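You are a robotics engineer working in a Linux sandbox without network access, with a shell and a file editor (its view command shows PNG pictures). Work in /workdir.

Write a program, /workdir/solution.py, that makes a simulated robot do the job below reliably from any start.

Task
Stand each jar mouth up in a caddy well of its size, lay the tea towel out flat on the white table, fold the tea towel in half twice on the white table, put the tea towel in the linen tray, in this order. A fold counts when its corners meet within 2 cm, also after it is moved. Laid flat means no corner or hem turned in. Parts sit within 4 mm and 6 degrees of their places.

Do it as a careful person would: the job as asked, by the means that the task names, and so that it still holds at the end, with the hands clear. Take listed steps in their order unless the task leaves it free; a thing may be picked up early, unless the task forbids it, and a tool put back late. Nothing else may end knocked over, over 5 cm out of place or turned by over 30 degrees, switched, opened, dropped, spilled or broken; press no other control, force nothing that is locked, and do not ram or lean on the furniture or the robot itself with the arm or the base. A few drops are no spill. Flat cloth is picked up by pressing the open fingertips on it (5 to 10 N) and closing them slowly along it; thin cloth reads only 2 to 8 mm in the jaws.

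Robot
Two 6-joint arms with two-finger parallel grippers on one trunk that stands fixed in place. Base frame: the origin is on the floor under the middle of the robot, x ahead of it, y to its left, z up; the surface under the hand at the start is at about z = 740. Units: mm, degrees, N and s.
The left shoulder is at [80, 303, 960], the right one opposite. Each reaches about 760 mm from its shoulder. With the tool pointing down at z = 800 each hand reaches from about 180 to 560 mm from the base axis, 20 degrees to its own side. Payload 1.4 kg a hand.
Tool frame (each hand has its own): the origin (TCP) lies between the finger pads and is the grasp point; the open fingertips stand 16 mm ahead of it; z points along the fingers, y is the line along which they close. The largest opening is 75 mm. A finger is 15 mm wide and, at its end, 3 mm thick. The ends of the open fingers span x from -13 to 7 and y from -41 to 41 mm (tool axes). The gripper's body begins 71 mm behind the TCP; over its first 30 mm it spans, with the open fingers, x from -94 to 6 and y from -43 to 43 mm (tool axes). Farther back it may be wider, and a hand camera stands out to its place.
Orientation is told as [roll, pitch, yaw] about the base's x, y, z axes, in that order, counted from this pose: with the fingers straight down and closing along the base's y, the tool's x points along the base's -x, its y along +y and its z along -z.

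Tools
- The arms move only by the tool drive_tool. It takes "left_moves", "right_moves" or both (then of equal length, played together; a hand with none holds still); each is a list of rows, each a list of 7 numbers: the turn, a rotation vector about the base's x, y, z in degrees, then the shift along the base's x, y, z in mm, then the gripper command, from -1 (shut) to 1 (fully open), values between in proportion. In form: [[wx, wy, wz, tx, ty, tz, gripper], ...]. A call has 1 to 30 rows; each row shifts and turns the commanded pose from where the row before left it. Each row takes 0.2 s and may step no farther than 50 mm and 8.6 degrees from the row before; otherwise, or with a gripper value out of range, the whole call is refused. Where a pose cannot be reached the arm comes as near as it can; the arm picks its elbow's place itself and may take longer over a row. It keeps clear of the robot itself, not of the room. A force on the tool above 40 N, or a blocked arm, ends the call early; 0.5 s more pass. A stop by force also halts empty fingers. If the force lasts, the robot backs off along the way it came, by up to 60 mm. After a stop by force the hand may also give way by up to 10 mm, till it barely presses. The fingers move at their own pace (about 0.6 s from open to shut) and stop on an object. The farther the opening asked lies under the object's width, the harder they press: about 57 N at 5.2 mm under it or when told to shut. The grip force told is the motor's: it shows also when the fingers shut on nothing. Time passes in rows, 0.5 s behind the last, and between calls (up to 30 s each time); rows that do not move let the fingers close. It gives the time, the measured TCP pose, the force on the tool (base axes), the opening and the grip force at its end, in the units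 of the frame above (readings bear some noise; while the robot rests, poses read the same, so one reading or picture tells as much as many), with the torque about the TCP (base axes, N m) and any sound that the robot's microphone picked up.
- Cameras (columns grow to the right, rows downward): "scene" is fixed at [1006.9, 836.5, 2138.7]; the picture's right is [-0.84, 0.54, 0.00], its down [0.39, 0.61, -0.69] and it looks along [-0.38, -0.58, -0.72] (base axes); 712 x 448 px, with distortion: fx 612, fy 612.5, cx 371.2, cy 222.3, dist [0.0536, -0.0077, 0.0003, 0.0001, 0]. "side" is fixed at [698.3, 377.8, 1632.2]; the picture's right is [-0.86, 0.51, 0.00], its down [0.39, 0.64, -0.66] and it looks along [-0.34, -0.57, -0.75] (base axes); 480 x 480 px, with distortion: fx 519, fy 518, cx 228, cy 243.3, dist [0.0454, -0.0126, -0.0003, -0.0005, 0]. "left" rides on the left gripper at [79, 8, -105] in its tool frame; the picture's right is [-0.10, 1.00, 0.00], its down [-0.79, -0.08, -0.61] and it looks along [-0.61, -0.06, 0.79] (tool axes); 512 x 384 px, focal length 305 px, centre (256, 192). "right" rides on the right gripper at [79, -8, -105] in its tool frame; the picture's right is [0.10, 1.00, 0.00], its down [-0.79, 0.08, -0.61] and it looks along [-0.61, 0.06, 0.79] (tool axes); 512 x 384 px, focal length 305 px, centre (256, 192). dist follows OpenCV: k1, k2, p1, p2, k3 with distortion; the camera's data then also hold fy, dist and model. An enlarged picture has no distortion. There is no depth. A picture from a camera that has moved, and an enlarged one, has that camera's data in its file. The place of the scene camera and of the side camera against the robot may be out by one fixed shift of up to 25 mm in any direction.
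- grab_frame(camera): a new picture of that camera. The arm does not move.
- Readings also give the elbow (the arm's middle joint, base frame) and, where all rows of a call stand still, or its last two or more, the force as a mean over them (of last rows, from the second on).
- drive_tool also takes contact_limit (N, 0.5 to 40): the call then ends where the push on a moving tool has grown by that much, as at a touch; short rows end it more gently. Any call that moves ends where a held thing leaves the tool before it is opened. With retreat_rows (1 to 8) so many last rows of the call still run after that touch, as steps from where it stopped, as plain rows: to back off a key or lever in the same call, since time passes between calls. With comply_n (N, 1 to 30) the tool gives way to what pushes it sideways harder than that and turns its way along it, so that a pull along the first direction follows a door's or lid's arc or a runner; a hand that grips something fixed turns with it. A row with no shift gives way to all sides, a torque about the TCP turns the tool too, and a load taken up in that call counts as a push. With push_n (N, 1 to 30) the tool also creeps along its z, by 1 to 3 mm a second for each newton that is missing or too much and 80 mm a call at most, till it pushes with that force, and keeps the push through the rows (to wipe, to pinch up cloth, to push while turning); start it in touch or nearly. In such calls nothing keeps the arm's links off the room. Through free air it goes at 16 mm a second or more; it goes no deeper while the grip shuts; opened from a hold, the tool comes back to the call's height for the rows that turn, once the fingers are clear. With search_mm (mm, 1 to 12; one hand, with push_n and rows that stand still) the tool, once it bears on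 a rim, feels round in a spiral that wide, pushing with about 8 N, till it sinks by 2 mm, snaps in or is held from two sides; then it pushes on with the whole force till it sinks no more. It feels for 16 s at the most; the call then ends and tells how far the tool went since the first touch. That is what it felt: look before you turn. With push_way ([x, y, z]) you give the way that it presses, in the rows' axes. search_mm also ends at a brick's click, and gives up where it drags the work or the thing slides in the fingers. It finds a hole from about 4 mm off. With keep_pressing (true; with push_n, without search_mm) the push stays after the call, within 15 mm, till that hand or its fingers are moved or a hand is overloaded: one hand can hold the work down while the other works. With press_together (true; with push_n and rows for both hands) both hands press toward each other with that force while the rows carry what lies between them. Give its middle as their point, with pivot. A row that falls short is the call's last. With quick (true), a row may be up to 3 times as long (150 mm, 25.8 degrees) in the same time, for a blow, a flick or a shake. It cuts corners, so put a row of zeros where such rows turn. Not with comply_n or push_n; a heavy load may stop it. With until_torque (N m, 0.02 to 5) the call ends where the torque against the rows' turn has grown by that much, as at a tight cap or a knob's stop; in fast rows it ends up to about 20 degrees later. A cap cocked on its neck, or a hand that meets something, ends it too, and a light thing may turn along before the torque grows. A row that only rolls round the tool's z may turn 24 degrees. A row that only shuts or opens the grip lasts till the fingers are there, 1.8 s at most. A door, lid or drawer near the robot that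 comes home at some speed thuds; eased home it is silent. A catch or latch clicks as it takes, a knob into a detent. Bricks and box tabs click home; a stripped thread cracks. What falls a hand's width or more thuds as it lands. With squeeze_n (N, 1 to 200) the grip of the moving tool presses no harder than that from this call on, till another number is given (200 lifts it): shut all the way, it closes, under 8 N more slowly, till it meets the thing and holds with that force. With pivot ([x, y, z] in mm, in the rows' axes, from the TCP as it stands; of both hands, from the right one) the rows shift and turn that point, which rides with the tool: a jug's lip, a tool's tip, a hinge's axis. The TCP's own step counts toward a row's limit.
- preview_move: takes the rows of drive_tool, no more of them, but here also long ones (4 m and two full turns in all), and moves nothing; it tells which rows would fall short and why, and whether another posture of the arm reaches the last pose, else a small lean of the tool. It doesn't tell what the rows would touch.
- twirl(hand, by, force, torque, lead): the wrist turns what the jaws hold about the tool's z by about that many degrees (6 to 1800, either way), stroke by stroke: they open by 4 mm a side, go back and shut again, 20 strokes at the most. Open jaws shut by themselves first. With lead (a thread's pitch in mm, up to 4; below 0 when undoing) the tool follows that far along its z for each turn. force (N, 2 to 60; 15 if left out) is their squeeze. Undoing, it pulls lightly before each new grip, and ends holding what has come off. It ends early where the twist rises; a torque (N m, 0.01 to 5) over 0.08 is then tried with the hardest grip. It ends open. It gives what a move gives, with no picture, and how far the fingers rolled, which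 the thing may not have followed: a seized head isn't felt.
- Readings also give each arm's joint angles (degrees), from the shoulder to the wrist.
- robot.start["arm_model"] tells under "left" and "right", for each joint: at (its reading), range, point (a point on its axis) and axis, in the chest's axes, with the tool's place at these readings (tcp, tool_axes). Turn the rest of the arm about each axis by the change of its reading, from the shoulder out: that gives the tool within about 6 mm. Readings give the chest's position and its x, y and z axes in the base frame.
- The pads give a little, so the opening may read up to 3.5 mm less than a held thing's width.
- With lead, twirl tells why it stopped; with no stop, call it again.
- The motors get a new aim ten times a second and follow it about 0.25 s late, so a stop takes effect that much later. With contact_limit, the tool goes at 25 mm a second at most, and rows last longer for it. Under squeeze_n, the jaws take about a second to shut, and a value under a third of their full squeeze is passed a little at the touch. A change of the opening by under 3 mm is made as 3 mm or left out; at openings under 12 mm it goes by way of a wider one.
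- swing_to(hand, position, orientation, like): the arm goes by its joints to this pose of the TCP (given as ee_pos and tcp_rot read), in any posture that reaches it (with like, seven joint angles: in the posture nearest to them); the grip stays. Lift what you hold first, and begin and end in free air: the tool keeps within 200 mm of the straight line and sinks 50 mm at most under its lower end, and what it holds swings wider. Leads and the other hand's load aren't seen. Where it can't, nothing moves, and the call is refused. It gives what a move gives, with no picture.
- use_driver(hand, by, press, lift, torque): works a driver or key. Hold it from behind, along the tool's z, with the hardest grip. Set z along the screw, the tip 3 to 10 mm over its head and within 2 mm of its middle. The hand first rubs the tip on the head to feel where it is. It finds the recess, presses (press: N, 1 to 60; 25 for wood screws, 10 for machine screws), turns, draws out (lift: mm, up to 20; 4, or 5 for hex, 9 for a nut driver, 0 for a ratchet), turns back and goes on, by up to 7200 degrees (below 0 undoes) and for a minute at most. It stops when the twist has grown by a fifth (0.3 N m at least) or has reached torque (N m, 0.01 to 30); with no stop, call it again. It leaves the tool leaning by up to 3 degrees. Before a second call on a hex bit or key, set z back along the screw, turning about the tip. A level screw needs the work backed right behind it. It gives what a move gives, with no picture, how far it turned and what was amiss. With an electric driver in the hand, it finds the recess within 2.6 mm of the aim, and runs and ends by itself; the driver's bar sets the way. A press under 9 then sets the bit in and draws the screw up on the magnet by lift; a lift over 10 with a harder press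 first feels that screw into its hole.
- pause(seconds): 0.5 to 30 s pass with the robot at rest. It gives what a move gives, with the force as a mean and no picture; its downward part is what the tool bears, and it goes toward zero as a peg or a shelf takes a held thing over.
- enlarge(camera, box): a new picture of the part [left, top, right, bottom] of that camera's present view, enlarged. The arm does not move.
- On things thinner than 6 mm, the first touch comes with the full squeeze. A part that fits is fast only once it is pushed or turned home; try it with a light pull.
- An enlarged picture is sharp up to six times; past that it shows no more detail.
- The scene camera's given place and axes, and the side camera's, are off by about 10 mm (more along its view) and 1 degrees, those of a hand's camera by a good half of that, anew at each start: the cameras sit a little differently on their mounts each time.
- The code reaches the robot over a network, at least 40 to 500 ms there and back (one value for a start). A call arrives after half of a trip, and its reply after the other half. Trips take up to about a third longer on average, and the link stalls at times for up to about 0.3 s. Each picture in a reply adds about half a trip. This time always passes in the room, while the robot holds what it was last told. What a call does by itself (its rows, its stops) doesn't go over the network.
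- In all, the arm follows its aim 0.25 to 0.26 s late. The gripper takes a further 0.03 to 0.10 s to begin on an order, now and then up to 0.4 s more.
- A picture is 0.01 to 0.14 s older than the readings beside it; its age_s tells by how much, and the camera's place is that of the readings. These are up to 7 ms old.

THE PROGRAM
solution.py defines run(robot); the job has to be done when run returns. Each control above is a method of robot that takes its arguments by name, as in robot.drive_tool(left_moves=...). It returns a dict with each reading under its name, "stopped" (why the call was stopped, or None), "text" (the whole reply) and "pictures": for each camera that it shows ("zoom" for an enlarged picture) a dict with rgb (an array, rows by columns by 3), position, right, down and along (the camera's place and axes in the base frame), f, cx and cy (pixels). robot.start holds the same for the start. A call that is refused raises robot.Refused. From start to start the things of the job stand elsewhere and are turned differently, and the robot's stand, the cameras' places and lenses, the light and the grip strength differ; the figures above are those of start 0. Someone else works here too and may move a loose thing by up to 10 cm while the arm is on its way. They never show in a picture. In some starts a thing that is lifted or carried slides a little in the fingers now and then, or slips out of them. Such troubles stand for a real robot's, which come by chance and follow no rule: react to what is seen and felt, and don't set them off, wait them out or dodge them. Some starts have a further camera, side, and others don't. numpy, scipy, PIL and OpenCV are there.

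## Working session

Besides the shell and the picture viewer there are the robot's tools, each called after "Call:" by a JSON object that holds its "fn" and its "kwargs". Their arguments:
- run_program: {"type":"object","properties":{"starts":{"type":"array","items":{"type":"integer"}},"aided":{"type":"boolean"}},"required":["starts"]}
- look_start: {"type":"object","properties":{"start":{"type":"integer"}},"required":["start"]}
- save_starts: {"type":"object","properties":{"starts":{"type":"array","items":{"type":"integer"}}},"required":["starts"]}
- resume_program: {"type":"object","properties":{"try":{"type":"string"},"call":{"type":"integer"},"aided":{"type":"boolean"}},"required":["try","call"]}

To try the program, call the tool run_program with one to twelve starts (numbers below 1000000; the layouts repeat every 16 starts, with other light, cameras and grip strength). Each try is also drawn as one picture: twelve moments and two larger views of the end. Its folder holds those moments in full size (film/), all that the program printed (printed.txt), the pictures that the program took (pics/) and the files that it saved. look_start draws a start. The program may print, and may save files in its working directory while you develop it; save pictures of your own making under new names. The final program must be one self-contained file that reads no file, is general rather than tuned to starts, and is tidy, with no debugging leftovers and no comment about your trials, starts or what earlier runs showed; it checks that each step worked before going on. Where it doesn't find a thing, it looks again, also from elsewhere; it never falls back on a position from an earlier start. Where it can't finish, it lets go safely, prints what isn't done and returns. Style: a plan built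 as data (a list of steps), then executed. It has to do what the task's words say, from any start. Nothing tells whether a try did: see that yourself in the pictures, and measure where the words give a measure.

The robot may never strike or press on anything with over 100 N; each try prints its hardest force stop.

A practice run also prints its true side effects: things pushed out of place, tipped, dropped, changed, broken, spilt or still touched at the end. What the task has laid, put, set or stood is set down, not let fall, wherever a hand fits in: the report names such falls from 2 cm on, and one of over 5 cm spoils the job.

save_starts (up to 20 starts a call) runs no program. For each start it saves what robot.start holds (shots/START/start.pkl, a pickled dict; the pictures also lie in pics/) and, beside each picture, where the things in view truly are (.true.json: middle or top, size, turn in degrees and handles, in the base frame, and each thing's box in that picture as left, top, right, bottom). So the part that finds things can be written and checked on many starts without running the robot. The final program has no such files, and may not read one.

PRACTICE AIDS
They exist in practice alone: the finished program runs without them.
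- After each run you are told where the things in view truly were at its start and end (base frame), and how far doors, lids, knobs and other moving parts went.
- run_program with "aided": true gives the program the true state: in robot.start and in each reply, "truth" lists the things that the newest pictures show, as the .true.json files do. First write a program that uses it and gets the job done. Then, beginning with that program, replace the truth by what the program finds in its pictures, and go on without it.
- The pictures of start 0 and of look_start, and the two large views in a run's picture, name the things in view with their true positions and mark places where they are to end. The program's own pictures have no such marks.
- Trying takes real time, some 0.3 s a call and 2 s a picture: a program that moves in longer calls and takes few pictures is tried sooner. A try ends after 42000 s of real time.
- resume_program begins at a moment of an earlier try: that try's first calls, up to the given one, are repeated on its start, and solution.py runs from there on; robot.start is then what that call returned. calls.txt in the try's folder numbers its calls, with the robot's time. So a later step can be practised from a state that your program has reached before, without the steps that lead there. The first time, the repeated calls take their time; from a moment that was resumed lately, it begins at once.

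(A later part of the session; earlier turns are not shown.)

```bash
cd /workdir; cat src/74_towel_steps.py; cat src/80_plan.py
```

```text
# -------------------------------------------------------------- spreading, folding and putting away

GRIP_INWARD, SLIDE_LAG = 13.0, 7 * DEG
CREASE_ROLL, DRAG_COSTS, SPAN_COSTS = 14.0, {70: 0, 30: 10}, {433: 0, 330: 14}
TRUE_CORNER, ALIGNED, NOTCHED, STAIR = 7.5, 9.5, 20.0, 16.0
HOOK_ABOVE = np.array([25, 21, 18, 16, 15, 15, 14, 10, 7, 5, 5])
HOOK_AHEAD = np.array([13, 13, 10, 8, 8, 8, 8, 10, 14, 18, 18])
HOOK_TILT = np.array([0, 2, 16, 26, 26, 26, 26, 26, 20, 14, 12]) * DEG
HOOK_ROLL = np.array([0, 0, 18, 45, 65, 65, 65, 67, 73, 82, 85]) * DEG


def reach_cost(room, arm, points):
    """Roughly how awkward it is for a hand to work at some points."""
    radius = norm((points - arm.base)[..., :2])
    free = [room.free_space(at_height(points, z)) - needed for z, needed in ((TABLE_Z + 50, 25), (TRUNK_BOTTOM + 25, 35))]
    return 3 * np.exp(-np.min([*free, (625 - radius) / 3, (radius - 190) / 2], axis=0).clip(min=-200) / 15)


def working_cost(room, arms, points):
    """Roughly how awkward it is for one or two hands to work at their points at the same time."""
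    cost = sum(reach_cost(room, arm, spots) for arm, spots in zip(arms, points))
    if len(arms) == 2:
        forearms = ([(spots + share * (arm.base - spots))[..., :2] for share in (0, 0.22, 0.45)]
                    for arm, spots in zip(arms, points))
        cost += 3 * np.exp((140 - np.min([norm(a - b) for a, b in itertools.product(*forearms)], axis=0)) / 35)
        line, middle = points[0] - points[1], (points[0] + points[1]) / 2
        best_line = np.pi / 2 - 0.7 * bearing(middle)
        cost += (wrap(bearing(line) - best_line, np.pi) * 600 / (norm(line) + 1)) ** 2
    return cost


def hook_cost(arm, point, inward):
    """How awkward it is for a hand to lie on its side at a point, with its fingers pointing `inward`."""
    spoke = (point - arm.base)[..., :2]
    beyond = np.minimum(abs(norm(spoke) - 455) - 160, 200)
    return (wrap(arm.side * (bearing(spoke) - bearing(inward)) - 66 * DEG) / (12 * DEG)) ** 2 + 4 * np.exp(beyond / 25)


def far_cost(arm, point, line, reach):
    """How awkward it is to pinch along a line beyond `reach`, where the hand has to lean, which it can only across that line."""
    spoke = at_height(point - arm.base, 0.0)
    return 3 * np.exp(np.minimum(norm(spoke) - reach - 100 * norm(np.cross(unit(spoke), unit(line))), 200) / 25)


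def crowding_cost(gaps):
    """How awkward it is for the towel to lie with such gaps between its outline and all else."""
    return 3 * np.exp((12.0 - gaps.min(axis=-1).astype(float)) / 15)


def best_places(room, outline, facing, cost_of, count=5):
    """Poses (cost, middle, axes) for a shape on the table: clear of all else, and little turned.

    The outline is given in the shape's own axes, which now have the heading `facing`. `cost_of`
    is handed a function that places such points in all poses, and gives the further cost of each.
    """
    middles, axes = table_points(room.table, 20), turn_about(2, np.arange(0, 360, 10) * DEG)
    middles = middles[room.open_table(middles) > 70]

    def placed(points):
        return middles[:, None, None] + at_height(points, 0.0) @ np.swapaxes(axes, 1, 2)

    grid = Grid(room.table.middle, 800, 5)
    gaps = sample(np.float32(room.open_table(at_height(grid.points, TABLE_Z))), grid.to_cells(placed(outline)), -300)
    costs = crowding_cost(gaps) + 1.5 * wrap(bearing(axes[..., 0]) - facing) ** 2 + cost_of(placed)
    for _ in range(count if len(middles) else 0):
        spot, turn = np.unravel_index(costs.argmin(), costs.shape)
        yield costs[spot, turn], middles[spot], axes[turn]
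        costs[np.outer(norm(middles - middles[spot]) < 50, axes[:, :, 0] @ axes[turn, :, 0] > 0.9)] = np.inf


def laying_track(start, end, way, hang, kind):
    """Lifts cloth that hangs this far clear of the table, halts there, then trails it down taut along `way`."""
    heights = [hang + 20, hang - 6, *kind.drop + (hang - kind.drop) * np.array([0.78, 0.45, 0.04, 0])]
    descent = end - np.outer([1, 0.94, 0.6, 0.32, 0.1, 0], (hang + kind.drag) * way) + np.outer(heights, UP)
    rise = np.array([[0, 0], [0.02, 0.12], [0.22, 0.45], [0.58, 0.8], [1, 1]])
    return np.vstack([start + (descent[0] - start) * rise[:, [0, 0, 1]], descent])


def round_shoulder(arm, track):
    """The track with its rise bent round an arm's shoulder, and the angle by which the arm swivels."""
    ends, track = at_height(track[[0, TOP]] - arm.base, 0.0), track.copy()
    swivels, radii = (np.interp([0.28, 0.62], (0, 1), values) for values in (bearing(ends), norm(ends)))
    track[2:TOP] = at_height(arm.base + heading(swivels) * np.maximum(radii, 390)[:, None], track[2:TOP, 2] + 30)
    return track, np.diff(bearing(ends))[0]


def laying_pulls(arms, kind, grips, outwards, along, track, way, span=None):
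    """The pulls that take a held line along a track and turn it across `way`, and a cost for crossed arms and wide turns."""
    track, swivel = round_shoulder(arms[0], track) if len(arms) == 1 else (track, 0.0)
    places, turn = (grips - grips.mean(axis=0)) @ along, swivel + wrap(bearing(left_of(way)) - bearing(along) - swivel)
    parted = places * span / np.ptp(places) if span else places
    turns, is_past_top = np.interp(np.arange(len(track)), [1, TOP], [0, turn]), np.arange(len(track)) > TOP
    line = heading(bearing(along) + turns)
    pulls = [Pull(arm, kind, track + line * np.where(is_past_top, late, early)[:, None], bearing(outward) + turns,
                  (12 if span else 28) * way + 6 * np.sign(late) * line[-1] + 11 * UP)
             for arm, outward, early, late in zip(arms, outwards, places, parted)]
    twisting = np.exp((abs(turn) - 100 * DEG) / (5 * DEG)) * (len(arms) == 2)
    return pulls, np.exp(5 * (line @ unit(arms[0].base - arms[-1].base)).max()) + twisting


def lays(station, grips, outwards, along, size, kind, span=None, hook=None):
    """Ways to pinch the towel at some points, lift it and lay it on the table with the held line leading.

    The cloth comes to lie left of that line, which runs `along`, and is expected to have this size,
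    along the line and across it. With a `span`, two hands pull it taut and part by that much at most.
    `hook` is the number of the hand that lies on its side, if one does.
    """
    room, front, options = station.room, size[1] / 2, []
    hang = np.hypot(size[1], size[0] / 2 * (len(grips) == 1)) - (18 if kind is MIDDLE_PINCH else GRIP_INWARD)
    outline = rectangle_outline((front + kind.drag / 2, size[0] / 2), 0, 40, None, 0).points - [0.2 * kind.drag, 0, 0]

    def cost_of(arms, placed):
        sides = np.linspace(-0.5, 0.5, len(arms)) * (span or np.ptp(grips @ along))
        stops = [placed([(x, y) for x in (front, -front, front - hang - kind.drag)]) for y in sides]
        cost, ends = working_cost(room, arms, stops).sum(axis=-1), placed([(front - 15, 0), (15 - front, 0)])
        if hook is not None:
            cost += hook_cost(arms[hook], stops[hook], stops[1 - hook] - stops[hook]).mean(axis=-1)
        elif kind is not MIDDLE_PINCH and (size[0] > size[1] or len(arms) == 1):
            cost += working_cost(room, station.arms, [ends, ends[..., ::-1, :]]).min(axis=-1)
        return cost

    for arms in itertools.permutations(station.arms, len(grips)):
        if hook is not None and arms[hook].side * (grips[hook] - grips[1 - hook])[1] < 0:
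            continue
        for placing, middle, axes in best_places(room, outline, bearing(along) - np.pi / 2, partial(cost_of, arms)):
            way = axes[:, 0]
            track = laying_track(grips.mean(axis=0), middle + (front - 18) * way, way, hang, kind)
            pulls, crossing = laying_pulls(arms, kind, grips, outwards, along, track, way, span)
            options.append(Option(working_cost(room, arms, grips) + placing + crossing, pulls))
    return options


def corner_grip(towel, corners, end, along, inward, depth):
    """Where and towards which side to pinch the end from which a hem runs `along`, and the true corner there, if any."""
    for corner in corners:
        hems = corner.hems[np.argsort(corner.hems @ -along)]
        if norm(corner.corner - end) < 30 and hems[0] @ along > 0.85:
            return at_height(corner.corner + [depth, GRIP_INWARD] @ hems, TABLE_Z), -hems[0], replace(corner, half=48)
    x, y = np.array([along, inward]) @ (towel.points - end).T
    across = y[(abs(x - depth) < 8) & (y > -25)].min(initial=25) + GRIP_INWARD
    return end + across * inward + along * (x[(abs(y - across) < 6) & (x > -25)].min(initial=25) + depth), -along, None


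def hem_spreads(station, towel, corners, hem, kind):
    """Ways to hang the towel from the ends of a straight stretch of its outline, and to lay it down.

    Unless it shows which side of the towel that is, there is room for either.
    """
    along = unit(hem.end - hem.start)
    grips, outwards, marks = zip(*(corner_grip(towel, corners, end, way * along, left_of(along), kind.depth)
                                   for end, way in ((hem.start, 1), (hem.end, -1))))
    is_long = norm(hem.end - hem.start) > TOWEL_WIDTH + 15
    is_short = not is_long and ((towel.outline - hem.start) @ left_of(along)).max() > TOWEL_WIDTH + 35
    size = np.where([is_short, is_long], TOWEL_WIDTH, TOWEL_LENGTH)
    options = lays(station, np.array(grips), outwards, unit(grips[1] - grips[0]), size, kind, size[0] - 2 * kind.depth + 30)
    for option in options:
        for pull, mark in zip(option.pulls, marks):
            pull.mark = mark
    return options


def tip_spreads(station, towel, tips):
    """Ways to stretch the towel between two of its tips or, by one tip, to bring it within reach of both hands."""
    kind, outwards = replace(TOP_LAYER_PINCH, strictness=0.5), np.array([towel.outward(tip, 70) for tip in tips])
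    grips = tips - kind.depth * outwards
    if len(tips) == 1:
        return lays(station, grips, outwards, left_of(outwards[0]), (TOWEL_WIDTH / 2, TOWEL_LENGTH), kind)
    return [Option(option.cost + penalty, option.pulls, Spreading) for order in ([0, 1], [1, 0]) for span, penalty in SPAN_COSTS.items()
            for option in lays(station, grips[order], outwards[order], unit(grips[order[1]] - grips[order[0]]),
                               (span + 5, TOWEL_WIDTH), kind, span)]


def spreads(station, towel, kind, true_corners, shunned, wanted):
    """Lists of ways to open the towel, the most promising first. They take it at the `wanted` points and not at the `shunned` ones."""
    def count(points, ends):
        return sum((norm(points - end) < 75).sum() for end in ends)

    def cost(hem):
        ends = hem.start, hem.end
        return hem.flaw / 8 - 25 * hem.alignment + 8 * min(count(shunned, [end]) for end in ends) - 12 * count(wanted, ends)

    hems = [hem for hem in towel.hems() if hem.alignment > 0.3 and 160 < norm(hem.end - hem.start) < 1.05 * TOWEL_LENGTH]
    yield [Option(option.cost + cost(hem) + penalty, option.pulls, Spreading) for hem in hems for drag, penalty in DRAG_COSTS.items()
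           for option in hem_spreads(station, towel, true_corners, hem, replace(kind, drag=drag))]
    pairs = sorted(itertools.combinations(towel.tips(), 2), key=lambda pair: -norm(pair[0] - pair[1]))
    for tips in [pair for pair in pairs if not all(count(shunned, [tip]) for tip in pair)][:3] + [[tip] for tip in towel.tips()]:
        yield tip_spreads(station, towel, np.array(tips))


def middle_lines(corners):
    """The shorter middle line of an oblong, either way round: its ends, its direction and the size of the half."""
    sides = side_lengths(corners)
    for side in np.argsort(sides)[:2]:
        first, second, third, fourth = np.roll(corners, -side, axis=0)
        ends = np.array([first + fourth, second + third]) / 2
        yield ends, unit(ends[1] - ends[0]), (sides[side], sides[side - 1] / 2)


def halvings(station, oblong):
    """Ways to halve the flat towel: lifted by its middle line and pulled taut, it hangs and lies down folded.

    The upper half is left short by a stair, so that the lower corners show and it can be nudged onto them.
    """
    options = []
    for ends, along, size in middle_lines(oblong.corners):
        inwards, across = np.array([along, -along]), left_of(along)
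        for option in lays(station, ends + 18 * inwards + STAIR / 2 * across, [across] * 2, along, size, MIDDLE_PINCH, size[0] - 14):
            for pull, end, inward in zip(option.pulls, ends, inwards):
                pull.mark = Patch(at_height(end - 5 * CHECK * across, CLOTH_Z), np.array([across, inward]), oblong.pale, (5 * CHECK, 26))
            options.append(option)
    return options


def hook_pull(pull, pinch):
    """A pull made over for a hook. The crease forms ahead of it, and the other hand has cloth gathered in its jaws."""
    line = unit(at_height(pull.track - pinch.track, 0.0))
    ahead = left_of(line) * np.sign(left_of(line[-1]) @ pull.sweep)
    track = pull.track + np.outer(HOOK_ABOVE, UP) + HOOK_AHEAD[:, None] * ahead
    track[:2, 2] = TABLE_Z + np.array([27, 35])
    sense = np.sign(left_of(line[-1]) @ ahead[-1])
    return Pull(pull.arm, HOOK, track, np.unwrap(bearing(line)), 45 * line[-1] + 14 * UP, tilt=HOOK_TILT, roll=-sense * HOOK_ROLL)


def hooking_pulls(hook, helper):
    """The pulls that bring a hook to the start of its own, under the edge that the helper lifts beside it."""
    along, inward = hook.mark.hems
    axes, middle = np.array([along, inward, UP]), (hook.track[0] - hook.mark.corner) @ along
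    plough = [*[(5, -100, 45)] * 2, (-25, -72, 3), (-25, 10, 3), (-15, 6, 2), (0, 0, 0), (0, 0, 0)]
    peel = [(0, 52, 0), (0, 48, 12), *[(2, 30, 55)] * 3, (0, 30, 45), (-3, 36, DOUBLE_EDGE_PINCH.drop)]
    beside, outward = at_height(hook.mark.corner, TABLE_Z) + (middle - 75) * along, np.full(len(peel), bearing(-inward))
    return [Pull(hook.arm, HOOK, hook.track[0] + plough @ axes, outward, 0 * UP, flips=hook.flips),
            Pull(helper, DOUBLE_EDGE_PINCH, beside + peel @ axes, outward, 12 * UP, replace(hook.mark, spot=(middle - 75, 26)))]


def doublings(station, oblong):
    """Ways to fold the halved towel again by its middle line, laying it away from the robot with the hook's camera behind."""
    ends, along, size = max(middle_lines(oblong.corners), key=lambda line: -left_of(line[1])[0])
    order, near, options, hooking = np.argsort(ends @ oblong.creases[0]), left_of(along), [], None
    edge, inward = ends[order[0]], unit(ends[order[1]] - ends[order[0]])
    mark = Patch(at_height(edge + 4 * CHECK * near, CLOTH_Z + 3), np.array([-near, inward]), oblong.pale, (4 * CHECK, 26))
    grips = ends + np.outer(np.array([28, 42])[order] * [1, -1], along) + CREASE_ROLL * near
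    for drag, penalty in ((CREASE_PINCH.drag, 0), (70, 8)):
        for option in lays(station, grips, [near] * 2, along, size, replace(CREASE_PINCH, drag=drag), size[0] - 48, order[0]):
            pinch = replace(option.pulls[order[1]], mark=replace(mark, spot=(4 * CHECK, 140)))
< truncated lines 245-247 >
...  if hooking.cost > 1e3:
                return []
            options.append(Option(option.cost + penalty, [hook, pinch, hooking], Doubling))
    return options


def nudges(station, ledge, layers):
    """Ways to draw the uppermost of some layers out over a ledge."""
    top, pin, opening = ledge.top, min(ledge.width - 5, 26), min(NUDGE.parting + 1.3 * ledge.width, NUDGE.opening)
    spot = top.corner + [opening / 2 + 1.5 - pin, ledge.place] @ top.hems - layers * LAYER / 2 * UP
    pull = partial(Pull, kind=replace(NUDGE, opening=opening, cant=layers * LAYER / 2 / opening), track=np.array([spot] * 2), sweep=10 * UP,
                   outward=np.full(2, bearing(-top.hems[0])), mark=replace(top, spot=(45, 45), half=42))
    return [Option(reach_cost(station.room, arm, spot), [pull(arm)], Nudge) for arm in station.arms]


def towings(station, oblong):
    """Ways to tow the folded towel over a long side of the tray and into it, by the middle of its second crease."""
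    tray, front = station.room.tray, oblong.creases[-1]
    edge = at_height(oblong.middle + oblong.half[0] * front, station.room.floor(oblong.middle))
    way = tray.axes[:, 1] * np.sign(tray.axes[:, 1] @ (tray.middle - oblong.middle + 100 * front))
    start, end = edge - 44 * front, at_height(tray.middle, TRAY_FLOOR) + (oblong.half[0] - 22) * way
    curve = CubicHermiteSpline([0, 1], [start, end], norm(end - start) * np.array([front, way]))
    shares = [0, 0, 0.07, 0.15, 0.3, 0.47, 0.64, 0.79, 0.91, 1]
    track = curve(shares) + np.outer([19, 19, 24, 38, 47, 47, 46, 40, 30, SCOOP.drop], UP)
    track[:2] += np.outer([49, SCOOP.depth], front)
    headings, tilts = np.unwrap(bearing(curve(shares, 1))), np.array([0, 0, 0, 0, -3, -8, -14, -20, -26, -30]) * DEG
    return [Option(reach_cost(station.room, arm, track).max(), [Pull(arm, SCOOP, track, headings, 8 * way + 14 * UP, tilt=tilts)], Towing)
            for arm in station.arms if np.ptp(headings) < 50 * DEG]


def halving_cost(station, placed):
    """How awkward it is to halve the flat towel."""
    spots = [placed([(x, 0)]) for x in (TOWEL_WIDTH / 2 - 20, 20 - TOWEL_WIDTH / 2)]
    return 2 * np.min([working_cost(station.room, arms, spots).sum(axis=-1) for arms in itertools.permutations(station.arms)], axis=0)


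def towing_cost(station, placed):
    """How crooked the way into the tray is for the folded towel."""
    tray, middle, edge = station.room.tray, placed([(0, 0)])[..., 0, :], placed([(TOWEL_WIDTH / 4, 0)])[..., 0, :]
    onward = bearing(tray.middle - edge)
    return 25 * (wrap(onward - bearing(edge - middle)) ** 2 + wrap(onward - bearing(tray.axes[:, 1]), np.pi) ** 2)


def doubling_cost(offset, station, placed):
    """How awkward it is to fold the halved towel, whose upper layer lies off by `offset` along its own y.

    The fold shifts that layer towards the robot at the far corner, so it had best lie off the other way.
    """
    costs = []
    for hook, helper in itertools.permutations(station.arms):
        spots = [(-70, 0), (55, 0), (55, 100), (-45, 80), (-110, 30), (-200, 50), (-200, -40), (-290, 50), (-290, -40)]
        edge, crease, beside, peel, entry, *hand = np.moveaxis(placed(spots * np.array([1, -hook.side])), -2, 0)
        inward, room_for_hand = crease - edge, station.room.free_space(at_height(hand, TABLE_Z + 75)).min(axis=0)
        costs.append(sum(hook_cost(hook, point, inward) / 2 for point in (edge, entry))
                     + far_cost(helper, crease, beside - crease, 545) + far_cost(helper, peel, inward, 510)
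                     + sum(reach_cost(station.room, helper, point) for point in (crease, peel)) + 3 * np.exp((30 - room_for_hand) / 20))
    return np.min(costs, axis=0) + 1.2 * (abs(offset) + np.diff(placed([(0, offset), (0, 0)]), axis=-2)[..., 0, 0])


def resting_pulls(station, oblong, middles, turns):
    """Pulls that move the towel along with some middles and turns.

    One hand does it for four layers, which turn less than it does. A single layer is kept taut by its diagonal.
    """
    facing, half = bearing(oblong.axes[:, 0]), oblong.half - 25
    if len(oblong.creases) == 2:
        yield from ([Pull(arm, WIDE_TOUCH, middles, facing + np.pi / 2 + 1.15 * turns, 10 * UP)] for arm in station.arms)
        return
    for angle in np.arange(0, 360, 15) * DEG if len(oblong.creases) else bearing(square([-1, 1]) * half).ravel():
        radius, headings = (half / (abs(heading(angle)[:2]) + 1e-6)).min(), facing + angle + turns
        spokes = heading(headings) * (radius + (5 + 4 * len(oblong.creases)) * np.sign(np.arange(len(turns))))[:, None]
        yield [Pull(arm, RESTING_TOUCH, track, (headings + headings.mean() + np.pi) / 2, 10 * UP)
               for arm, track in zip(station.arms, [middles + spokes, middles - spokes])]


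def better_places(station, oblong, ways, cost_of, gain):
    """Up to two poses (cost, middle, axes) in which the towel lies better for one of the `ways`, by `gain` at least."""
    def haul_cost(moved):
        haul = best_haul(station, sorted(ways(station, moved))[:8], enough=2)
        return haul.cost / 2 if haul else np.inf

    def placed(points):
        return oblong.middle + at_height(points, 0.0) @ oblong.axes.T

    outline, places, present = rectangle_outline(oblong.half, 0, 40, None, 0).points, [], haul_cost(oblong)
    limit = cost_of(station, placed) + min(crowding_cost(station.room.open_table(placed(outline))), 10) + present - gain
    for cost, *pose in best_places(station.room, outline, bearing(oblong.axes[:, 0]), partial(cost_of, station), 30):
        if cost + min(present, 10) > limit or len(places) == 2:
            break
        cost += haul_cost(oblong.moved(*pose))
        places += [(cost, *pose)] * int(cost < limit)
    return places


def slides(station, oblong, places, part):
    """Ways to slide and turn the towel to one of some places, or a part of the way there."""
    room, options, shares = station.room, [], np.linspace(0, 1, 6)
    middle, facing, outline = oblong.middle, bearing(oblong.axes[:, 0]), rectangle_outline(oblong.half, 0, 40, None, 0).points
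    for placing, goal, goal_axes in places:
        turn = np.clip(part * wrap(bearing(goal_axes[:, 0]) - facing), -95 * DEG, 95 * DEG)
        turns, middles = shares * (turn + np.clip(turn, -SLIDE_LAG, SLIDE_LAG)), middle + np.outer(part * shares, goal - middle)
        swept = middles[:, None] + outline @ np.swapaxes(turn_about(2, facing + turns), 1, 2)
        placing += 3 * np.exp(-room.open_table(swept).min() / 10)
        for pulls in resting_pulls(station, oblong, middles, turns):
            arms, tracks = [pull.arm for pull in pulls], [pull.track for pull in pulls]
            crossing = np.exp(-5 * unit(tracks[0] - tracks[-1])[:, 1].min())
            options.append(Option(placing + crossing + working_cost(room, arms, tracks).max(), pulls, Slide))
    return sorted(options)[:40]


@dataclass
class Shape:
    """The creases of an oblong, its least and greatest short and long sides, and how ragged it may be."""
    creases: int
    least: tuple
    most: tuple
    raggedness: float

    def fits(self, towel, slack=0):
        return ((towel.sides + slack > self.least) & (towel.sides - slack < self.most)).all() and towel.raggedness - slack < self.raggedness


FLAT = Shape(0, (296, 374), (325, 404), 17)
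HALVED = Shape(1, (175, 295), (205, 328), 20)
QUARTERED = Shape(2, (125, 165), (177, 215), 24)


class TowelWork:
    """The steps with the towel. After each haul it is looked at anew; its `ways` are kept as an Oblong wants them."""

    def __init__(self, station):
        self.station, self.held, self.ways = station, np.zeros((0, 3)), np.zeros((1, 3))
        self.allowed_flaw, self.offset = TRUE_CORNER, 0.0

    @cached_property
    def towel(self):
        return see_towel(self.station, self.station.room.towel)

    @property
    def oblong(self):
        return Oblong(self.towel.corners, self.ways)

    def corners(self):
        """The corners that lie flat on the table, and the places of those that do not; none unless the towel is nearly open."""
        found = single_corners(self.station, self.towel) if FLAT.fits(self.towel, slack=12) else []
        return ([corner for corner, flaw in found if flaw < self.allowed_flaw],
                np.reshape([corner.corner for corner, flaw in found if flaw >= self.allowed_flaw], (-1, 3)))

    def lies_flat(self):
        if not FLAT.fits(self.towel) or len(self.corners()[0]) < 4:
            return False
        self.ways = unit(sum(corner.pale for corner in self.corners()[0]))[None]
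        return True

    def is_folded(self, shape, slack=0):
        return len(self.ways) == shape.creases + 1 and shape.fits(self.towel, slack)

    def haul(self, choices):
        """Carries out the best haul from the first list of ways that has a feasible one; returns it if it goes through."""
        station, towel = self.station, self.towel
        haul = next(filter(None, (best_haul(station, options) for options in choices)), None)
        del self.towel
        if not haul:
            raise Trouble("the tea towel is out of reach")
        repeats = min((norm(self.held - pull.track[0]) < 75).sum() for pull in haul.pulls.values())
        self.held, station.room.towel = np.zeros((0, 3)), table_points(station.room.table)[:, :2]
        try:
            haul.run(towel)
        except Trouble:
            station.let_go()
            return None
        tracks = [pull.track[min(TOP + 2, len(pull.track) - 2):] for pull in haul.pulls.values()]
        self.held = at_height([track[-1] for track in tracks] * (repeats + 1), TABLE_Z)
        self.ways = self.ways @ turn_about(2, -haul.turn)
        laid = surroundings(np.linspace(tracks[0], tracks[-1], 6), 70)[:, :2]
        station.room.towel = towel.footprint if isinstance(haul, Nudge) else laid
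        return haul

    def haul_in_place(self, ways, cost_of, patience):
        """Carries out one of the `ways`, or else a slide, if the towel lies awkwardly for them."""
        station, oblong = self.station, self.oblong
        self.ways, slide = oblong.ways, partial(slides, station, oblong, better_places(station, oblong, ways, cost_of, 3.0 * 1.8 ** patience))
        return self.haul(choice() for choice in (partial(slide, 1), partial(slide, 0.5), partial(ways, station, oblong)))

    def fold(self, ways, cost_of, patience):
        haul = self.haul_in_place(ways, cost_of, patience)
        if haul and not isinstance(haul, Slide):
            self.ways = np.vstack([self.ways, haul.lay])
        return haul

    def align(self, shape):
        """Nudges the top layer of the folded towel till it covers those under it, as long as that helps."""
        station, totals = self.station, []
        while self.is_folded(shape, slack=18):
            corners = [see_corner(station, patch) for patch in self.oblong.loose_corners(station.room.floor(self.oblong.middle))]
            ledges = [ledge for corner in corners for ledge in corner.ledges()]
            widest = max(ledges, key=lambda ledge: ledge.width)
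            totals.append(sum(ledge.width for ledge in ledges))
            options = nudges(station, widest, 2 ** shape.creases)
            if max(corner.notch for corner in corners) > NOTCHED:
                break
            if widest.width > ALIGNED and totals[-1] < min(totals[:-2], default=np.inf) - 3 and best_haul(station, options):
                self.haul([options])
            elif self.is_folded(shape) and widest.width < 18:
                self.offset = np.clip(sum(ledge.width * ledge.top.hems[0] for ledge in ledges) @ self.oblong.axes[:, 1], -12, 12)
                return
            else:
                break
        raise Trouble("the corners of the folded tea towel do not meet")

    def spread(self):
        """A towel that lies in a heap with a straight outline is taken by its top layer every other time."""
        is_peeling = False
        for _ in range(12):
            if self.lies_flat():
                return
            true_corners, flawed = self.corners()
            self.allowed_flaw += 0.5 * FLAT.fits(self.towel)
            is_peeling = not is_peeling and self.towel.area < 0.62 * TOWEL_AREA and self.towel.raggedness < 30
            self.haul(spreads(self.station, self.towel, TOP_LAYER_PINCH if is_peeling else CORNER_PINCH, true_corners, self.held, flawed))
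        if not self.lies_flat():
            raise Trouble("the tea towel does not come to lie flat")

    def halve(self):
        for attempt in range(5):
            if self.lies_flat():
                self.fold(halvings, halving_cost, attempt)
        self.align(HALVED)

    def quarter(self):
        for attempt in range(6):
            if self.is_folded(HALVED, slack=18) and not self.fold(doublings, partial(doubling_cost, self.offset), attempt):
                self.align(HALVED)
        self.align(QUARTERED)

    def stow(self):
        station, room = self.station, self.station.room
        for attempt in range(9):
            locate_tray(station, station.overlook(station.arms, room.tray.middle + square_steps(240, 60)))
            if not self.is_folded(QUARTERED, slack=18):
                raise Trouble("the folds have come apart")
            if room.tray.outside(self.towel.outline).max() < 0:
                self.align(QUARTERED)
                return
            self.haul_in_place(towings, towing_cost, attempt)
        raise Trouble("the tea towel does not lie within the tray")


# ---------------------------------------------------------------------------------------- the plan

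@dataclass
class Step:
    """A part of the job. If it fails and has tries left, the work goes on `back` steps before it."""
    aim: str
    action: Callable
    tries: int = 1
    back: int = 0


def make_plan(station):
    towel = TowelWork(station)
    return [
        Step("find the things on the table", partial(survey, station), tries=3),
        Step("stand the jars in the caddy", partial(stand_jars, station)),
        Step("lay the tea towel out flat", towel.spread, tries=2),
        Step("fold the tea towel in half", towel.halve, tries=4, back=1),
        Step("fold the tea towel in half again", towel.quarter, tries=3, back=2),
        Step("put the tea towel in the linen tray", towel.stow, tries=3, back=3),
        Step("take the hands clear", station.park, tries=2),
    ]


def run(robot):
    station = Station(robot)
    plan, done = make_plan(station), 0
    while done < len(plan):
        step = plan[done]
        try:
            step.action()
            done += 1
        except (Trouble, ValueError, IndexError, cv2.error) as trouble:
            step.tries -= 1
            with suppress(Trouble):
                station.let_go()
                station.park()
            if not step.tries:
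                print(f"Not done: {'; '.join(step.aim for step in plan[done:-1] or plan[-1:])} ({trouble}).")
                return
            done -= step.back
```

```bash
cd /workdir; cat src/70_towel_see.py
```

```text
# -------------------------------------------------------------------------------- seeing the towel

TOWEL_LENGTH, TOWEL_WIDTH, CLOTH_Z = 388.0, 310.0, TABLE_Z + 2
TOWEL_AREA = TOWEL_LENGTH * TOWEL_WIDTH
OUTLINE_STEP = 4.0
CHECK, STRIPE, LAYER = 39.3, 8.6, 2.0


def blue_cells(grid, view, shown, z=CLOTH_Z):
    """Those of the cells shown that are clearly bluer than the white table, with the stripes between them."""
    shade = np.log(grid.map(view, blur(view.rgb, 0.8), z) + 12)
    tint = shade[..., 2] - shade[..., 0]
    tint -= np.clip(np.percentile(np.append(tint[shown], 0), 25), -0.25, 0.08)
    level = np.clip(0.45 * np.median(np.append(tint[shown & (tint > 0.2)], 1)), 0.14, 0.22)
    blue = cv2.morphologyEx(np.uint8(shown & (tint > level)), cv2.MORPH_OPEN, disc(1))
    return cv2.morphologyEx(blue, cv2.MORPH_CLOSE, disc(7))


def shaded_cells(grid, eye, box, top):
    """The cells of the table that a box covers or hides from an eye."""
    corners = at_height(box.corners, top)
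    shadow = eye + (corners - eye) * (eye[2] - TABLE_Z) / max(eye[2] - top, 20)
    hull = cv2.convexHull(grid.to_cells(np.vstack([corners, shadow])).astype(np.int32))
    return cv2.fillConvexPoly(np.zeros(grid.points.shape[:2], np.uint8), hull, 1) > 0


def thread_directions(colours):
    """The direction of the towel's check in each cell, as a complex number of four times its angle."""
    down, right = np.gradient(blur(np.log(colours[..., 0] + 20), 1.0))
    slope = right + 1j * down
    return slope ** 4 / (abs(slope) ** 3 + 1e-9)


def cloth_and_bare(room, grid, view):
    """The cells in which a view shows the towel, and those in which it shows that the towel is not."""
    shown = grid.shown(view, CLOTH_Z) & ~shaded_cells(grid, view.position, room.caddy, SAFE_HEIGHT)
    blue = blue_cells(grid, view, shown & (room.table.outside(grid.points) < -5))
    return blue, cv2.erode(np.uint8(shown), disc(3)) & (1 - blue)


def cloth_points(room, view, middle):
    """Where a close view shows cloth round a point: what is blue, and what lies within the sharp edges near that."""
    grid, z = Grid(middle, 65, 0.5), middle[2]
    shown, colours = grid.shown(view, z) & (room.table.outside(grid.points) < -3), grid.map(view, np.float32(view.rgb), z)
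    blue, shade = blue_cells(grid, view, shown, z), np.log(colours + 12)
    if not blue.any():
        raise Trouble("a corner of the tea towel is not in sight")
    plain = (cv2.erode(np.uint8(shown), disc(8)) > 0) & (abs(room.tray.outside(grid.points)) > 9)
    sharpness = np.hypot(*np.gradient(blur(shade, 1) - blur(shade, 3), axis=(0, 1))).max(axis=-1)
    edges = plain & (sharpness > max(5 * np.percentile(sharpness[shown], 25), 0.004))
    edged = cv2.morphologyEx(edges & cv2.dilate(blue, disc(30)) | blue, cv2.MORPH_CLOSE, disc(10))
    lit = colours[..., 2] > 0.75 * np.median(colours[blue > 0, 2])
    cloth = cv2.morphologyEx(cv2.erode(edged, disc(3)) & lit | blue, cv2.MORPH_OPEN, disc(3))
    labels = cv2.connectedComponents(cv2.dilate(cloth, disc(2)))[1]
    return at_height(grid.points[(labels == np.bincount(labels[blue > 0]).argmax()) & (cloth > 0)], z)


def kept_apart(points, distance):
    """Those of some points that keep a distance from all that are taken before them."""
    taken = []
    for point in points:
        if all(norm(point - other) > distance for other in taken):
            taken.append(point)
    return taken


def side_lengths(corners):
    return norm(np.roll(corners, -1, axis=0) - corners)


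def evenly_spaced(ring):
    ring = np.vstack([ring, ring[0]])
    way = np.concatenate([[0], np.cumsum(norm(np.diff(ring, axis=0)))])
    return resample(ring, way, np.arange(0, way[-1] + 1e-6, OUTLINE_STEP))


def with_pale_border(outline, views):
    """The outline of the blue, widened as far as the stripes that cross it go on."""
    def smooth(values, length):
        return gaussian_filter1d(values, length / OUTLINE_STEP, axis=0, mode="wrap")

    outline, offsets = smooth(outline, 3), np.arange(-5.0, 14)
    normals = left_of(unit(np.roll(outline, 3, axis=0) - np.roll(outline, -3, axis=0)))
    points = at_height(outline[:, None] + offsets[:, None] * normals[:, None], CLOTH_Z)
    echo = np.zeros(points.shape[:2])
    for view in views:
        red = sample(np.where(view.unhidden(), np.log(view.rgb[..., 0] + np.float32(20)), np.nan), view.project(points))
        stripes = red - smooth(red, 10)
        echo += np.where(np.isfinite(stripes).all(axis=1, keepdims=True), stripes * stripes[:, :1], 0)
    echo = smooth(echo, 14)
    border = np.minimum.accumulate(echo > 0.3 * echo[:, :1], axis=1).sum(axis=1) + offsets[0] - 1
    return evenly_spaced(outline + median_filter(np.maximum(border, 0), 21, mode="wrap")[:, None] * normals)


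@dataclass
class Hem:
    """A straight stretch of the outline; `flaw` tells by how much it is unlike a whole side of the towel."""
    start: np.ndarray
    end: np.ndarray
    alignment: float
    flaw: float


@dataclass
class Patch:
    """The uppermost cloth within `half` of a spot, which counts from a corner along its two hems.

    The check ends in a pale stripe at those hems that face the way `pale`, and in blue at the others.
    """
    corner: np.ndarray
    hems: np.ndarray
    pale: np.ndarray
    spot: tuple = (26, 26)
    half: int = 48

    def own(self, points):
        return (points - self.corner) @ np.linalg.pinv(self.hems)

    def shifted(self, own):
        return replace(self, corner=self.corner + own @ self.hems)

    def check(self, own):
        """How blue the cloth is at places that count from the corner."""
        is_stripe = -own * np.sign(self.hems @ self.pale) % CHECK < STRIPE
        return blur(np.where(is_stripe, 0.3, 1).prod(axis=-1) * (own > 0).all(axis=-1), 1.2)

    def tint(self, view):
        """How blue a view shows the patch, and where it shows it."""
        pixels = view.project(self.corner + (square(np.arange(-self.half, self.half + 1)) + self.spot) @ self.hems)
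        shade = np.log(sample(blur(view.rgb, 0.6), pixels, 0) + 12)
        return shade[..., 2] - shade[..., 0], sample(view.unhidden(), pixels, 0) > 0.9

    def locate(self, view, reach=15):
        """How well a view shows the check near there (1 at best), and by how much it lies off."""
        check = self.check(square(np.arange(-self.half - reach, self.half + reach + 1)) + self.spot)
        tint, shown = self.tint(view)
        if (shown * check[reach:-reach, reach:-reach]).sum() < 500:
            return 0.0, np.zeros(3)
        match = np.nan_to_num(cv2.matchTemplate(check, tint, cv2.TM_CCOEFF_NORMED, mask=np.float32(shown)), posinf=0)
        return match.max(), (reach - np.array(np.unravel_index(match.argmax(), match.shape))[::-1]) @ self.hems

    def fitted(self, view, reach):
        """The patch turned, sheared and shifted onto the check that a view shows, and how well it then matches."""
        tint, shown = self.tint(view)
        down, right = np.gradient(blur(tint, 1.2))
        slopes = ((right + 1j * down) ** 2)[cv2.erode(np.uint8(shown), disc(4)) > 0]
        turns = np.array([np.angle(family[abs(np.angle(family)) < 55 * DEG].sum()) / 2 for family in (-slopes, slopes)])
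        hems = heading(turns + [0, np.pi / 2])[:, :2] @ self.hems
        turned = replace(self, corner=self.corner + self.spot @ (self.hems - hems), hems=hems)
        match, shift = turned.locate(view, reach)
        return replace(turned, corner=turned.corner + shift), match


@dataclass
class Ledge:
    """Cloth that sticks out by `width` from under the second hem of the top layer, at `place` along that hem."""
    top: Patch
    width: float
    place: float


class Corner:
    """A corner of the towel's outline, seen from close by."""

    def __init__(self, room, view, patch):
        self.view, self.points = view, cloth_points(room, view, patch.corner + 15 * patch.hems.sum(axis=0))
        own = patch.own(self.points)
        tips = own[(own @ heading(np.arange(25, 66, 10) * DEG)[:, :2].T).argmin(axis=0)]
        self.patch = replace(patch.shifted(tips.min(axis=0)), spot=(28, 28), half=26)
        self.notch = norm(self.patch.own(self.points)).min()

    def single_layer(self):
        """The corner of the cloth that lies here, and by how much the outline is unlike that of one lying flat."""
        fits = [replace(self.patch, pale=signs @ self.patch.hems).fitted(self.view, 8) for signs in square([-1, 1]).reshape(4, 2)]
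        flaws = []
        for patch, match in fits:
            own = patch.own(self.points)
            flaws.append(max(norm(own).min(), -2 - own[own.max(axis=1) < 45].min(initial=0), 50 * (0.75 - match)))
        return fits[np.argmin(flaws)][0], min(flaws)

    def top_layer(self):
        """The corner of the uppermost layer."""
        inner, _ = replace(self.patch.shifted(np.array([14, 14])), spot=(44, 44)).fitted(self.view, 20)
        starts = [replace(inner.shifted(step), spot=self.patch.spot) for step in CHECK * square([-1, 0, 1]).reshape(9, 2)]
        fits = [start.fitted(self.view, 6) for start in starts if abs(self.patch.own(start.corner) - 20).max() < 28]
        return max(fits, key=lambda fit: fit[1] - 0.006 * self.patch.own(fit[0].corner).sum())[0]

    def ledges(self):
        """The widest ledge near the corner beside each hem of the uppermost layer."""
        top, places = self.top_layer(), np.arange(0, 52, 4)
        for patch in (top, replace(top, hems=top.hems[::-1])):
            inward, along = patch.own(self.points).T
            widths = minimum_filter1d([-inward[abs(along - place) < 2].min(initial=0) for place in places], 5)[3:-2]
            best = (widths - 0.15 * places[3:-2]).argmax()
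            yield Ledge(patch, widths[best], places[3 + best])


class Oblong:
    """The flat or folded towel, with its `ways`: that to the corner of its two pale hems and that to each crease.

    Its own x runs along its shorter sides, towards the last crease. The ways need only be roughly right.
    """

    def __init__(self, corners, ways):
        sides = np.roll(corners, -1, axis=0) - corners
        front = max((sides - np.roll(sides, 2, axis=0)) / 2, key=lambda side: unit(side) @ ways[-1] - norm(side) / 60)
        self.corners, self.middle, self.axes = corners, corners.mean(axis=0), turn_about(2, bearing(front))
        self.half = abs((corners - self.middle) @ self.axes).mean(axis=0)[:2]
        self.ways = ways @ turn_about(2, (len(ways) > 1) * (bearing(ways[-1]) - bearing(front)))
        self.pale, self.creases = self.ways[0], self.ways[1:]

    def moved(self, middle, axes):
        turn = self.axes @ axes.T
        return Oblong(middle + (self.corners - self.middle) @ turn, self.ways @ turn)

    def loose_corners(self, floor):
        """Patches at the corners at which no crease ends."""
        return [Patch(at_height(corner, floor + LAYER * 2 ** len(self.creases)),
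                      (self.axes * np.sign((self.middle - corner) @ self.axes)).T[:2], self.pale)
                for corner in self.corners if (self.creases @ (corner - self.middle) < 0).all()]


class Towel:
    """The towel's outline on the table, anticlockwise: where some view shows it and none shows bare table."""

    def __init__(self, room, views):
        self.room, self.views, self.grid = room, views, Grid(room.table.middle, 560, 2)
        grid = self.grid
        cloth, bare = np.max([cloth_and_bare(room, grid, view) for view in views], axis=0)
        blue = cv2.morphologyEx(cv2.morphologyEx(cloth & (1 - bare), cv2.MORPH_OPEN, disc(1)), cv2.MORPH_CLOSE, disc(7))
        contours, _ = cv2.findContours(blue, cv2.RETR_EXTERNAL, cv2.CHAIN_APPROX_NONE)
        contour = max(contours, key=cv2.contourArea, default=np.zeros((1, 1, 2), np.int32))[::-1, 0]
        self.share_seen = cv2.dilate(bare, disc(5))[contour[:, 1], contour[:, 0]].mean()
        self.outline = with_pale_border(evenly_spaced(at_height(grid.to_room(contour), TABLE_Z)), views)
        self.area = cv2.contourArea(np.float32(self.outline[:, :2]))
        self.mask = cv2.fillPoly(0 * blue, [np.rint(grid.to_cells(self.outline)).astype(np.int32)], 1)
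        self.points = at_height(grid.points[self.mask > 0], TABLE_Z)
        self.middle, self.footprint = self.points.mean(axis=0), grid.points[::7, ::7][self.mask[::7, ::7] > 0]

    def has_moved(self, view):
        """Whether a fixed camera shows bare table where it last showed cloth, or the other way round."""
        earlier = [old for old in self.views if old.camera is view.camera]
        if not earlier:
            return False
        (cloth, bare), (was_cloth, was_bare) = (cloth_and_bare(self.room, self.grid, each) for each in (view, earlier[-1]))
        changed = cloth & cv2.erode(was_bare, disc(3)) | bare & cv2.erode(was_cloth, disc(3))
        return (cv2.morphologyEx(changed, cv2.MORPH_OPEN, disc(1)) & cv2.dilate(self.mask, disc(40))).sum() > 300

    @property
    def sides(self):
        """The lengths of the sides, in two pairs of a short and a long one."""
        return np.sort(side_lengths(self.corners).reshape(2, 2))

    @property
    def raggedness(self):
        """How far the outline strays from the four-sided figure that fits it."""
        sides = np.linspace(self.corners, np.roll(self.corners, -1, axis=0), 80).reshape(-1, 1, 3)
        distances = norm(sides - self.outline)
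        return max(distances.min(axis=0).max(), distances.min(axis=1).max())

    def outward(self, point, reach):
        """The way out of the cloth that lies within reach of a point of the outline."""
        return unit(point - self.points[norm(self.points - point) < reach].mean(axis=0))

    def tips(self):
        """The points of the outline that stand out most, the farthest first."""
        return kept_apart(self.outline[np.argsort(-norm(self.outline - self.middle))], 110)

    def hems(self):
        """The straight stretches of the outline, with how well each runs along the check."""
        count, spans = len(self.outline), np.arange(int(1.4 * TOWEL_LENGTH / OUTLINE_STEP))
        ahead = self.outline[(np.arange(count)[:, None] + spans) % count] - self.outline[:, None]
        bulge = np.tril(abs(left_of(unit(ahead)) @ np.swapaxes(ahead, 1, 2))).max(axis=2)
        merit = (norm(ahead) - 3 * bulge) * (bulge < 3 + 0.04 * norm(ahead))
        threads, hems = self.grid.merge(self.views, CLOTH_Z, thread_directions)[self.mask > 0], []
        while merit.max() > 110:
            first, span = np.unravel_index(merit.argmax(), merit.shape)
            start, along, length = self.outline[first], unit(ahead[first, span]), norm(ahead[first, span])
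            offset = (np.arange(count)[:, None] - first) % count
            merit[(offset < span - 3) | (offset + spans > count + 3)] = 0
            x, y = (self.points - start) @ along, (self.points - start) @ left_of(along)
            band = threads[(x > 0) & (x < length) & (y > bulge[first, span] + 5) & (y < 70)]
            alignment = (band.sum() * np.exp(-4j * bearing(along))).real / (abs(band).sum() + 1e-9)
            overhang = np.ptp(np.append(x[y < 60], [0, length])) - length
            shortfall = min(abs(length + 8 - side) for side in (TOWEL_WIDTH, TOWEL_LENGTH))
            hems.append(Hem(start, start + length * along, alignment, overhang + shortfall))
        return hems

    @cached_property
    def corners(self):
        """The corners, anticlockwise, of the four-sided figure that fits the outline."""
        corners = at_height(cv2.boxPoints(cv2.minAreaRect(np.float32(self.outline[:, :2]))), TABLE_Z)
        for _ in range(3):
            normals = left_of(unit(np.roll(corners, -1, axis=0) - corners))
            nearest = abs(self.outline @ normals.T - (corners * normals).sum(axis=1)).argmin(axis=1)
            if np.bincount(nearest, minlength=4).min() < 5:
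                break
            lines = np.array([cv2.fitLine(np.float32(self.outline[nearest == side, :2]), cv2.DIST_HUBER, 0, 0.01, 0.01)
                              for side in range(4)])[..., 0]
            lines = np.cross(at_height(lines[:, 2:], 1.0), at_height(lines, 0.0))
            crossings = np.cross(np.roll(lines, 1, axis=0), lines)
            if abs(crossings[:, 2]).min() < 0.7:
                break
            corners = at_height(crossings / crossings[:, 2:], TABLE_Z)
        return corners


def see_towel(station, near=None):
    """Looks for the towel around some points, and all over the table if it is not wholly there."""
    room, views = station.room, []
    for attempt in range(4):
        points = table_points(room.table, 45)
        if near is not None:
            points = points[norm(points[:, None, :2] - near[:, :2]).min(axis=1) < 70]
        views += station.overlook(station.arms, points)
        if attempt == 1:
            station.park(showing=points)
        if attempt < 2:
            views += station.watch(surroundings(points, 40))
        towel = Towel(room, views)
        near = towel.footprint if towel.area > 0.1 * TOWEL_AREA else None
        if near is not None and towel.share_seen > 0.98 - 0.15 * attempt:
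            room.towel = near
            return towel
    raise Trouble("the tea towel is not in sight")


def see_corner(station, patch):
    """Looks at a corner of the towel with the nearer hand's camera."""
    middle = patch.corner + 25 * patch.hems.sum(axis=0)
    for arm in sorted(station.arms, key=lambda arm: norm(middle - arm.base)):
        station.park(station.rig.other(arm))
        for view in station.overlook([arm], surroundings(middle, 45), enlarged=True):
            if patch.tint(view)[1].mean() > 0.9:
                return Corner(station.room, view, patch)
    raise Trouble("a corner of the tea towel is not in sight")


@lru_cache(maxsize=1)
def single_corners(station, towel):
    """The four corners of the open towel, each with its flaw; those that are plainly turned in are not looked at."""
    found, corners = [], at_height(towel.corners, CLOTH_Z)
    for index in np.argsort(corners[:, 1]):
        hems = unit(corners[[index - 3, index - 1]] - corners[index])
        patch = Patch(corners[index], hems, hems.sum(axis=0))
        found.append((patch, np.inf))
        if norm(towel.outline - patch.corner).min() < 22:
            with suppress(Trouble):
                found[-1] = see_corner(station, patch).single_layer()
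    return found
```

```bash
cd /workdir; cat dev/t91.py | head -40; python3 dev/t91.py 094 2>&1 | cut -c1-200 | head -90
```

```text
# fold 2 in towel axes: corners (far bottom, far top, near bottom, near top) at each stage
import re,glob,sys,numpy as np
def corners(l):
    m=re.findall(r'\[\[-?\d+, -?\d+, -?\d+\](?:, \[-?\d+, -?\d+, -?\d+\]){3}\]',l)
    return np.array(eval(m[0]),float) if m else None
for run in sys.argv[1:]:
  for d in sorted(glob.glob(f'/workdir/runs/{run}_*')):
    last=None; on=False
    for l in open(d+'/out.txt'):
        c=corners(l)
        if 'HAUL Doubling' in l and last is not None:
            on=True; order=np.argsort(-last[:,0]); far=sorted(order[:2],key=lambda k:last[k,2]); near=[3-far[0],3-far[1]]
            if set(near)!=set(order[2:]): near=sorted(order[2:],key=lambda k:last[k,2])
            near=[k for k in ({0:3,1:2,2:1,3:0}[far[0]],{0:3,1:2,2:1,3:0}[far[1]])]
            a=last[far].mean(0)-last[near].mean(0); a[2]=0; a/=np.linalg.norm(a)
            P=np.array([[float(x) for x in re.findall(r'-?\d+',s)] for s in re.split(r' [lr] ',l.split('turn')[1])[1:]])
            i=np.array([-a[1],a[0],0]); i*=np.sign(i[:2]@(P[1,:2]-P[0,:2])); o=last.mean(0)*[1,1,0]; ids=list(far)+near; R=np.array([a,i,[0,0,1]])
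            print(d.split('/')[-1],l.split('] ',1)[1].strip()[5:90],'ids',[int(k) for k in ids]); show=lambda n,c:print('   %-6s'%n,' '.join('%4d %3d %2d |'%tuple(p) for p in ((c-o)@R.T)[ids].round())); show('start',last); n=0
        elif on and c is not None:
            name=l.split('] ',1)[1].split()[0]
            if name=='carry': continue
            if name=='done' and n:
                w=(P[:,2:].mean(0)-c[:,:2].mean(0)); line=P[1,2:]-P[0,2:]; line/=np.linalg.norm(line); f=np.array([-line[1],line[0]]); f*=np.sign(f@w); Q=np.array([[*-f,0],[*line,0],[0,0,1]])
                print('   final ',' '.join('%4d %3d %2d |'%tuple(p) for p in ((c-c.mean(0)*[1,1,0])@Q.T)[ids].round()),'(outward, inward)',re.search(r'\]\] (\[[\d, ]+\])',l)[1]); on=False
            else: show(name,c); n+=name=='done'
        if 'haul TROUBLE' in l and on: print('   ',l.strip()[:90]); on=False
        if c is not None and ' done ' in l: last=c
094_start83 Doubling HOOK c18.8 gap53 turn-5 l [481  26]>[583  95] r [478 -97]>[565 -57] ids [2, 3, 1, 0]
   start   150  -7  1 |  155   7 13 | -154   3 14 | -150  -3 17 |
   pinch   136 -17  1 |  142  -2 11 | -144   5 13 | -148  49 33 |
   clamp    72 -18  1 |   80  -6 13 | -115 -20 17 | -146  37 27 |
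    [634 1546s r3171 c195] haul TROUBLE the finger does not get under the towel
094_start85 Doubling HOOK c19.2 gap39 turn-5 r [466 -53]>[573 -85] l [443  54]>[555  52] ids [3, 2, 0, 1]
   start   151  -5  1 |  156   5  7 | -159  -2  1 | -147   2 13 |
   pinch   145  -9  1 |  150  -1  7 | -144  -8 10 | -140   7 35 |
   clamp   119 -16  1 |  128  -8 10 | -138 -15 31 | -147   7 54 |
    [855 2138s r4548 c273] haul TROUBLE the finger does not get under the towel
094_start86 Doubling HOOK c19.4 gap46 turn2 l [520   4]>[572  77] r [ 501 -109]>[554 -63] ids [2, 3, 1, 0]
   start   154   4  1 |  157  -4  3 | -158   7  1 | -152  -7  6 |
   pinch   153   3  1 |  152  -6  1 | -137  -1  1 | -124 -10 19 |
   clamp   117  -3  1 |  112 -10  1 | -120 -19 25 | -117 -18 63 |
   done    117  -3  1 |  112 -10  1 | -147 -30  1 | -126 -46  1 |
   pinch   124  12  1 |  122   8  2 | -151 -23  1 | -139 -36  4 |
   final   -55  81  1 |  -59 -88  1 |  105  90  1 |    9 -82  5 | (outward, inward) [197, 169, 69, 160, 175, 243]
094_start88 Doubling HOOK c19.9 gap44 turn-2 l [512 -16]>[568  69] r [ 500 -133]>[550 -62] ids [3, 2, 0, 1]
   start   149  -1  4 |  152   1 14 | -157   4  7 | -144  -4 11 |
   pinch   150  -2  5 |  152  -1 12 | -131  -5  1 | -107   0 19 |
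   clamp   123  -7  6 |  121  -6  9 | -138 -15 43 | -116  -2 61 |
   done    123  -7  6 |  121  -6  9 | -129 -22  2 | -116 -19  4 |
   pinch   127  -2  6 |  126  -2  8 | -156 -12  3 | -137 -15  5 |
   final   -22 -11  2 |  -25 -14  1 |   39  13  5 |    9  11  9 | (outward, inward) [30, 4, 66, 43, 70, 39]
```

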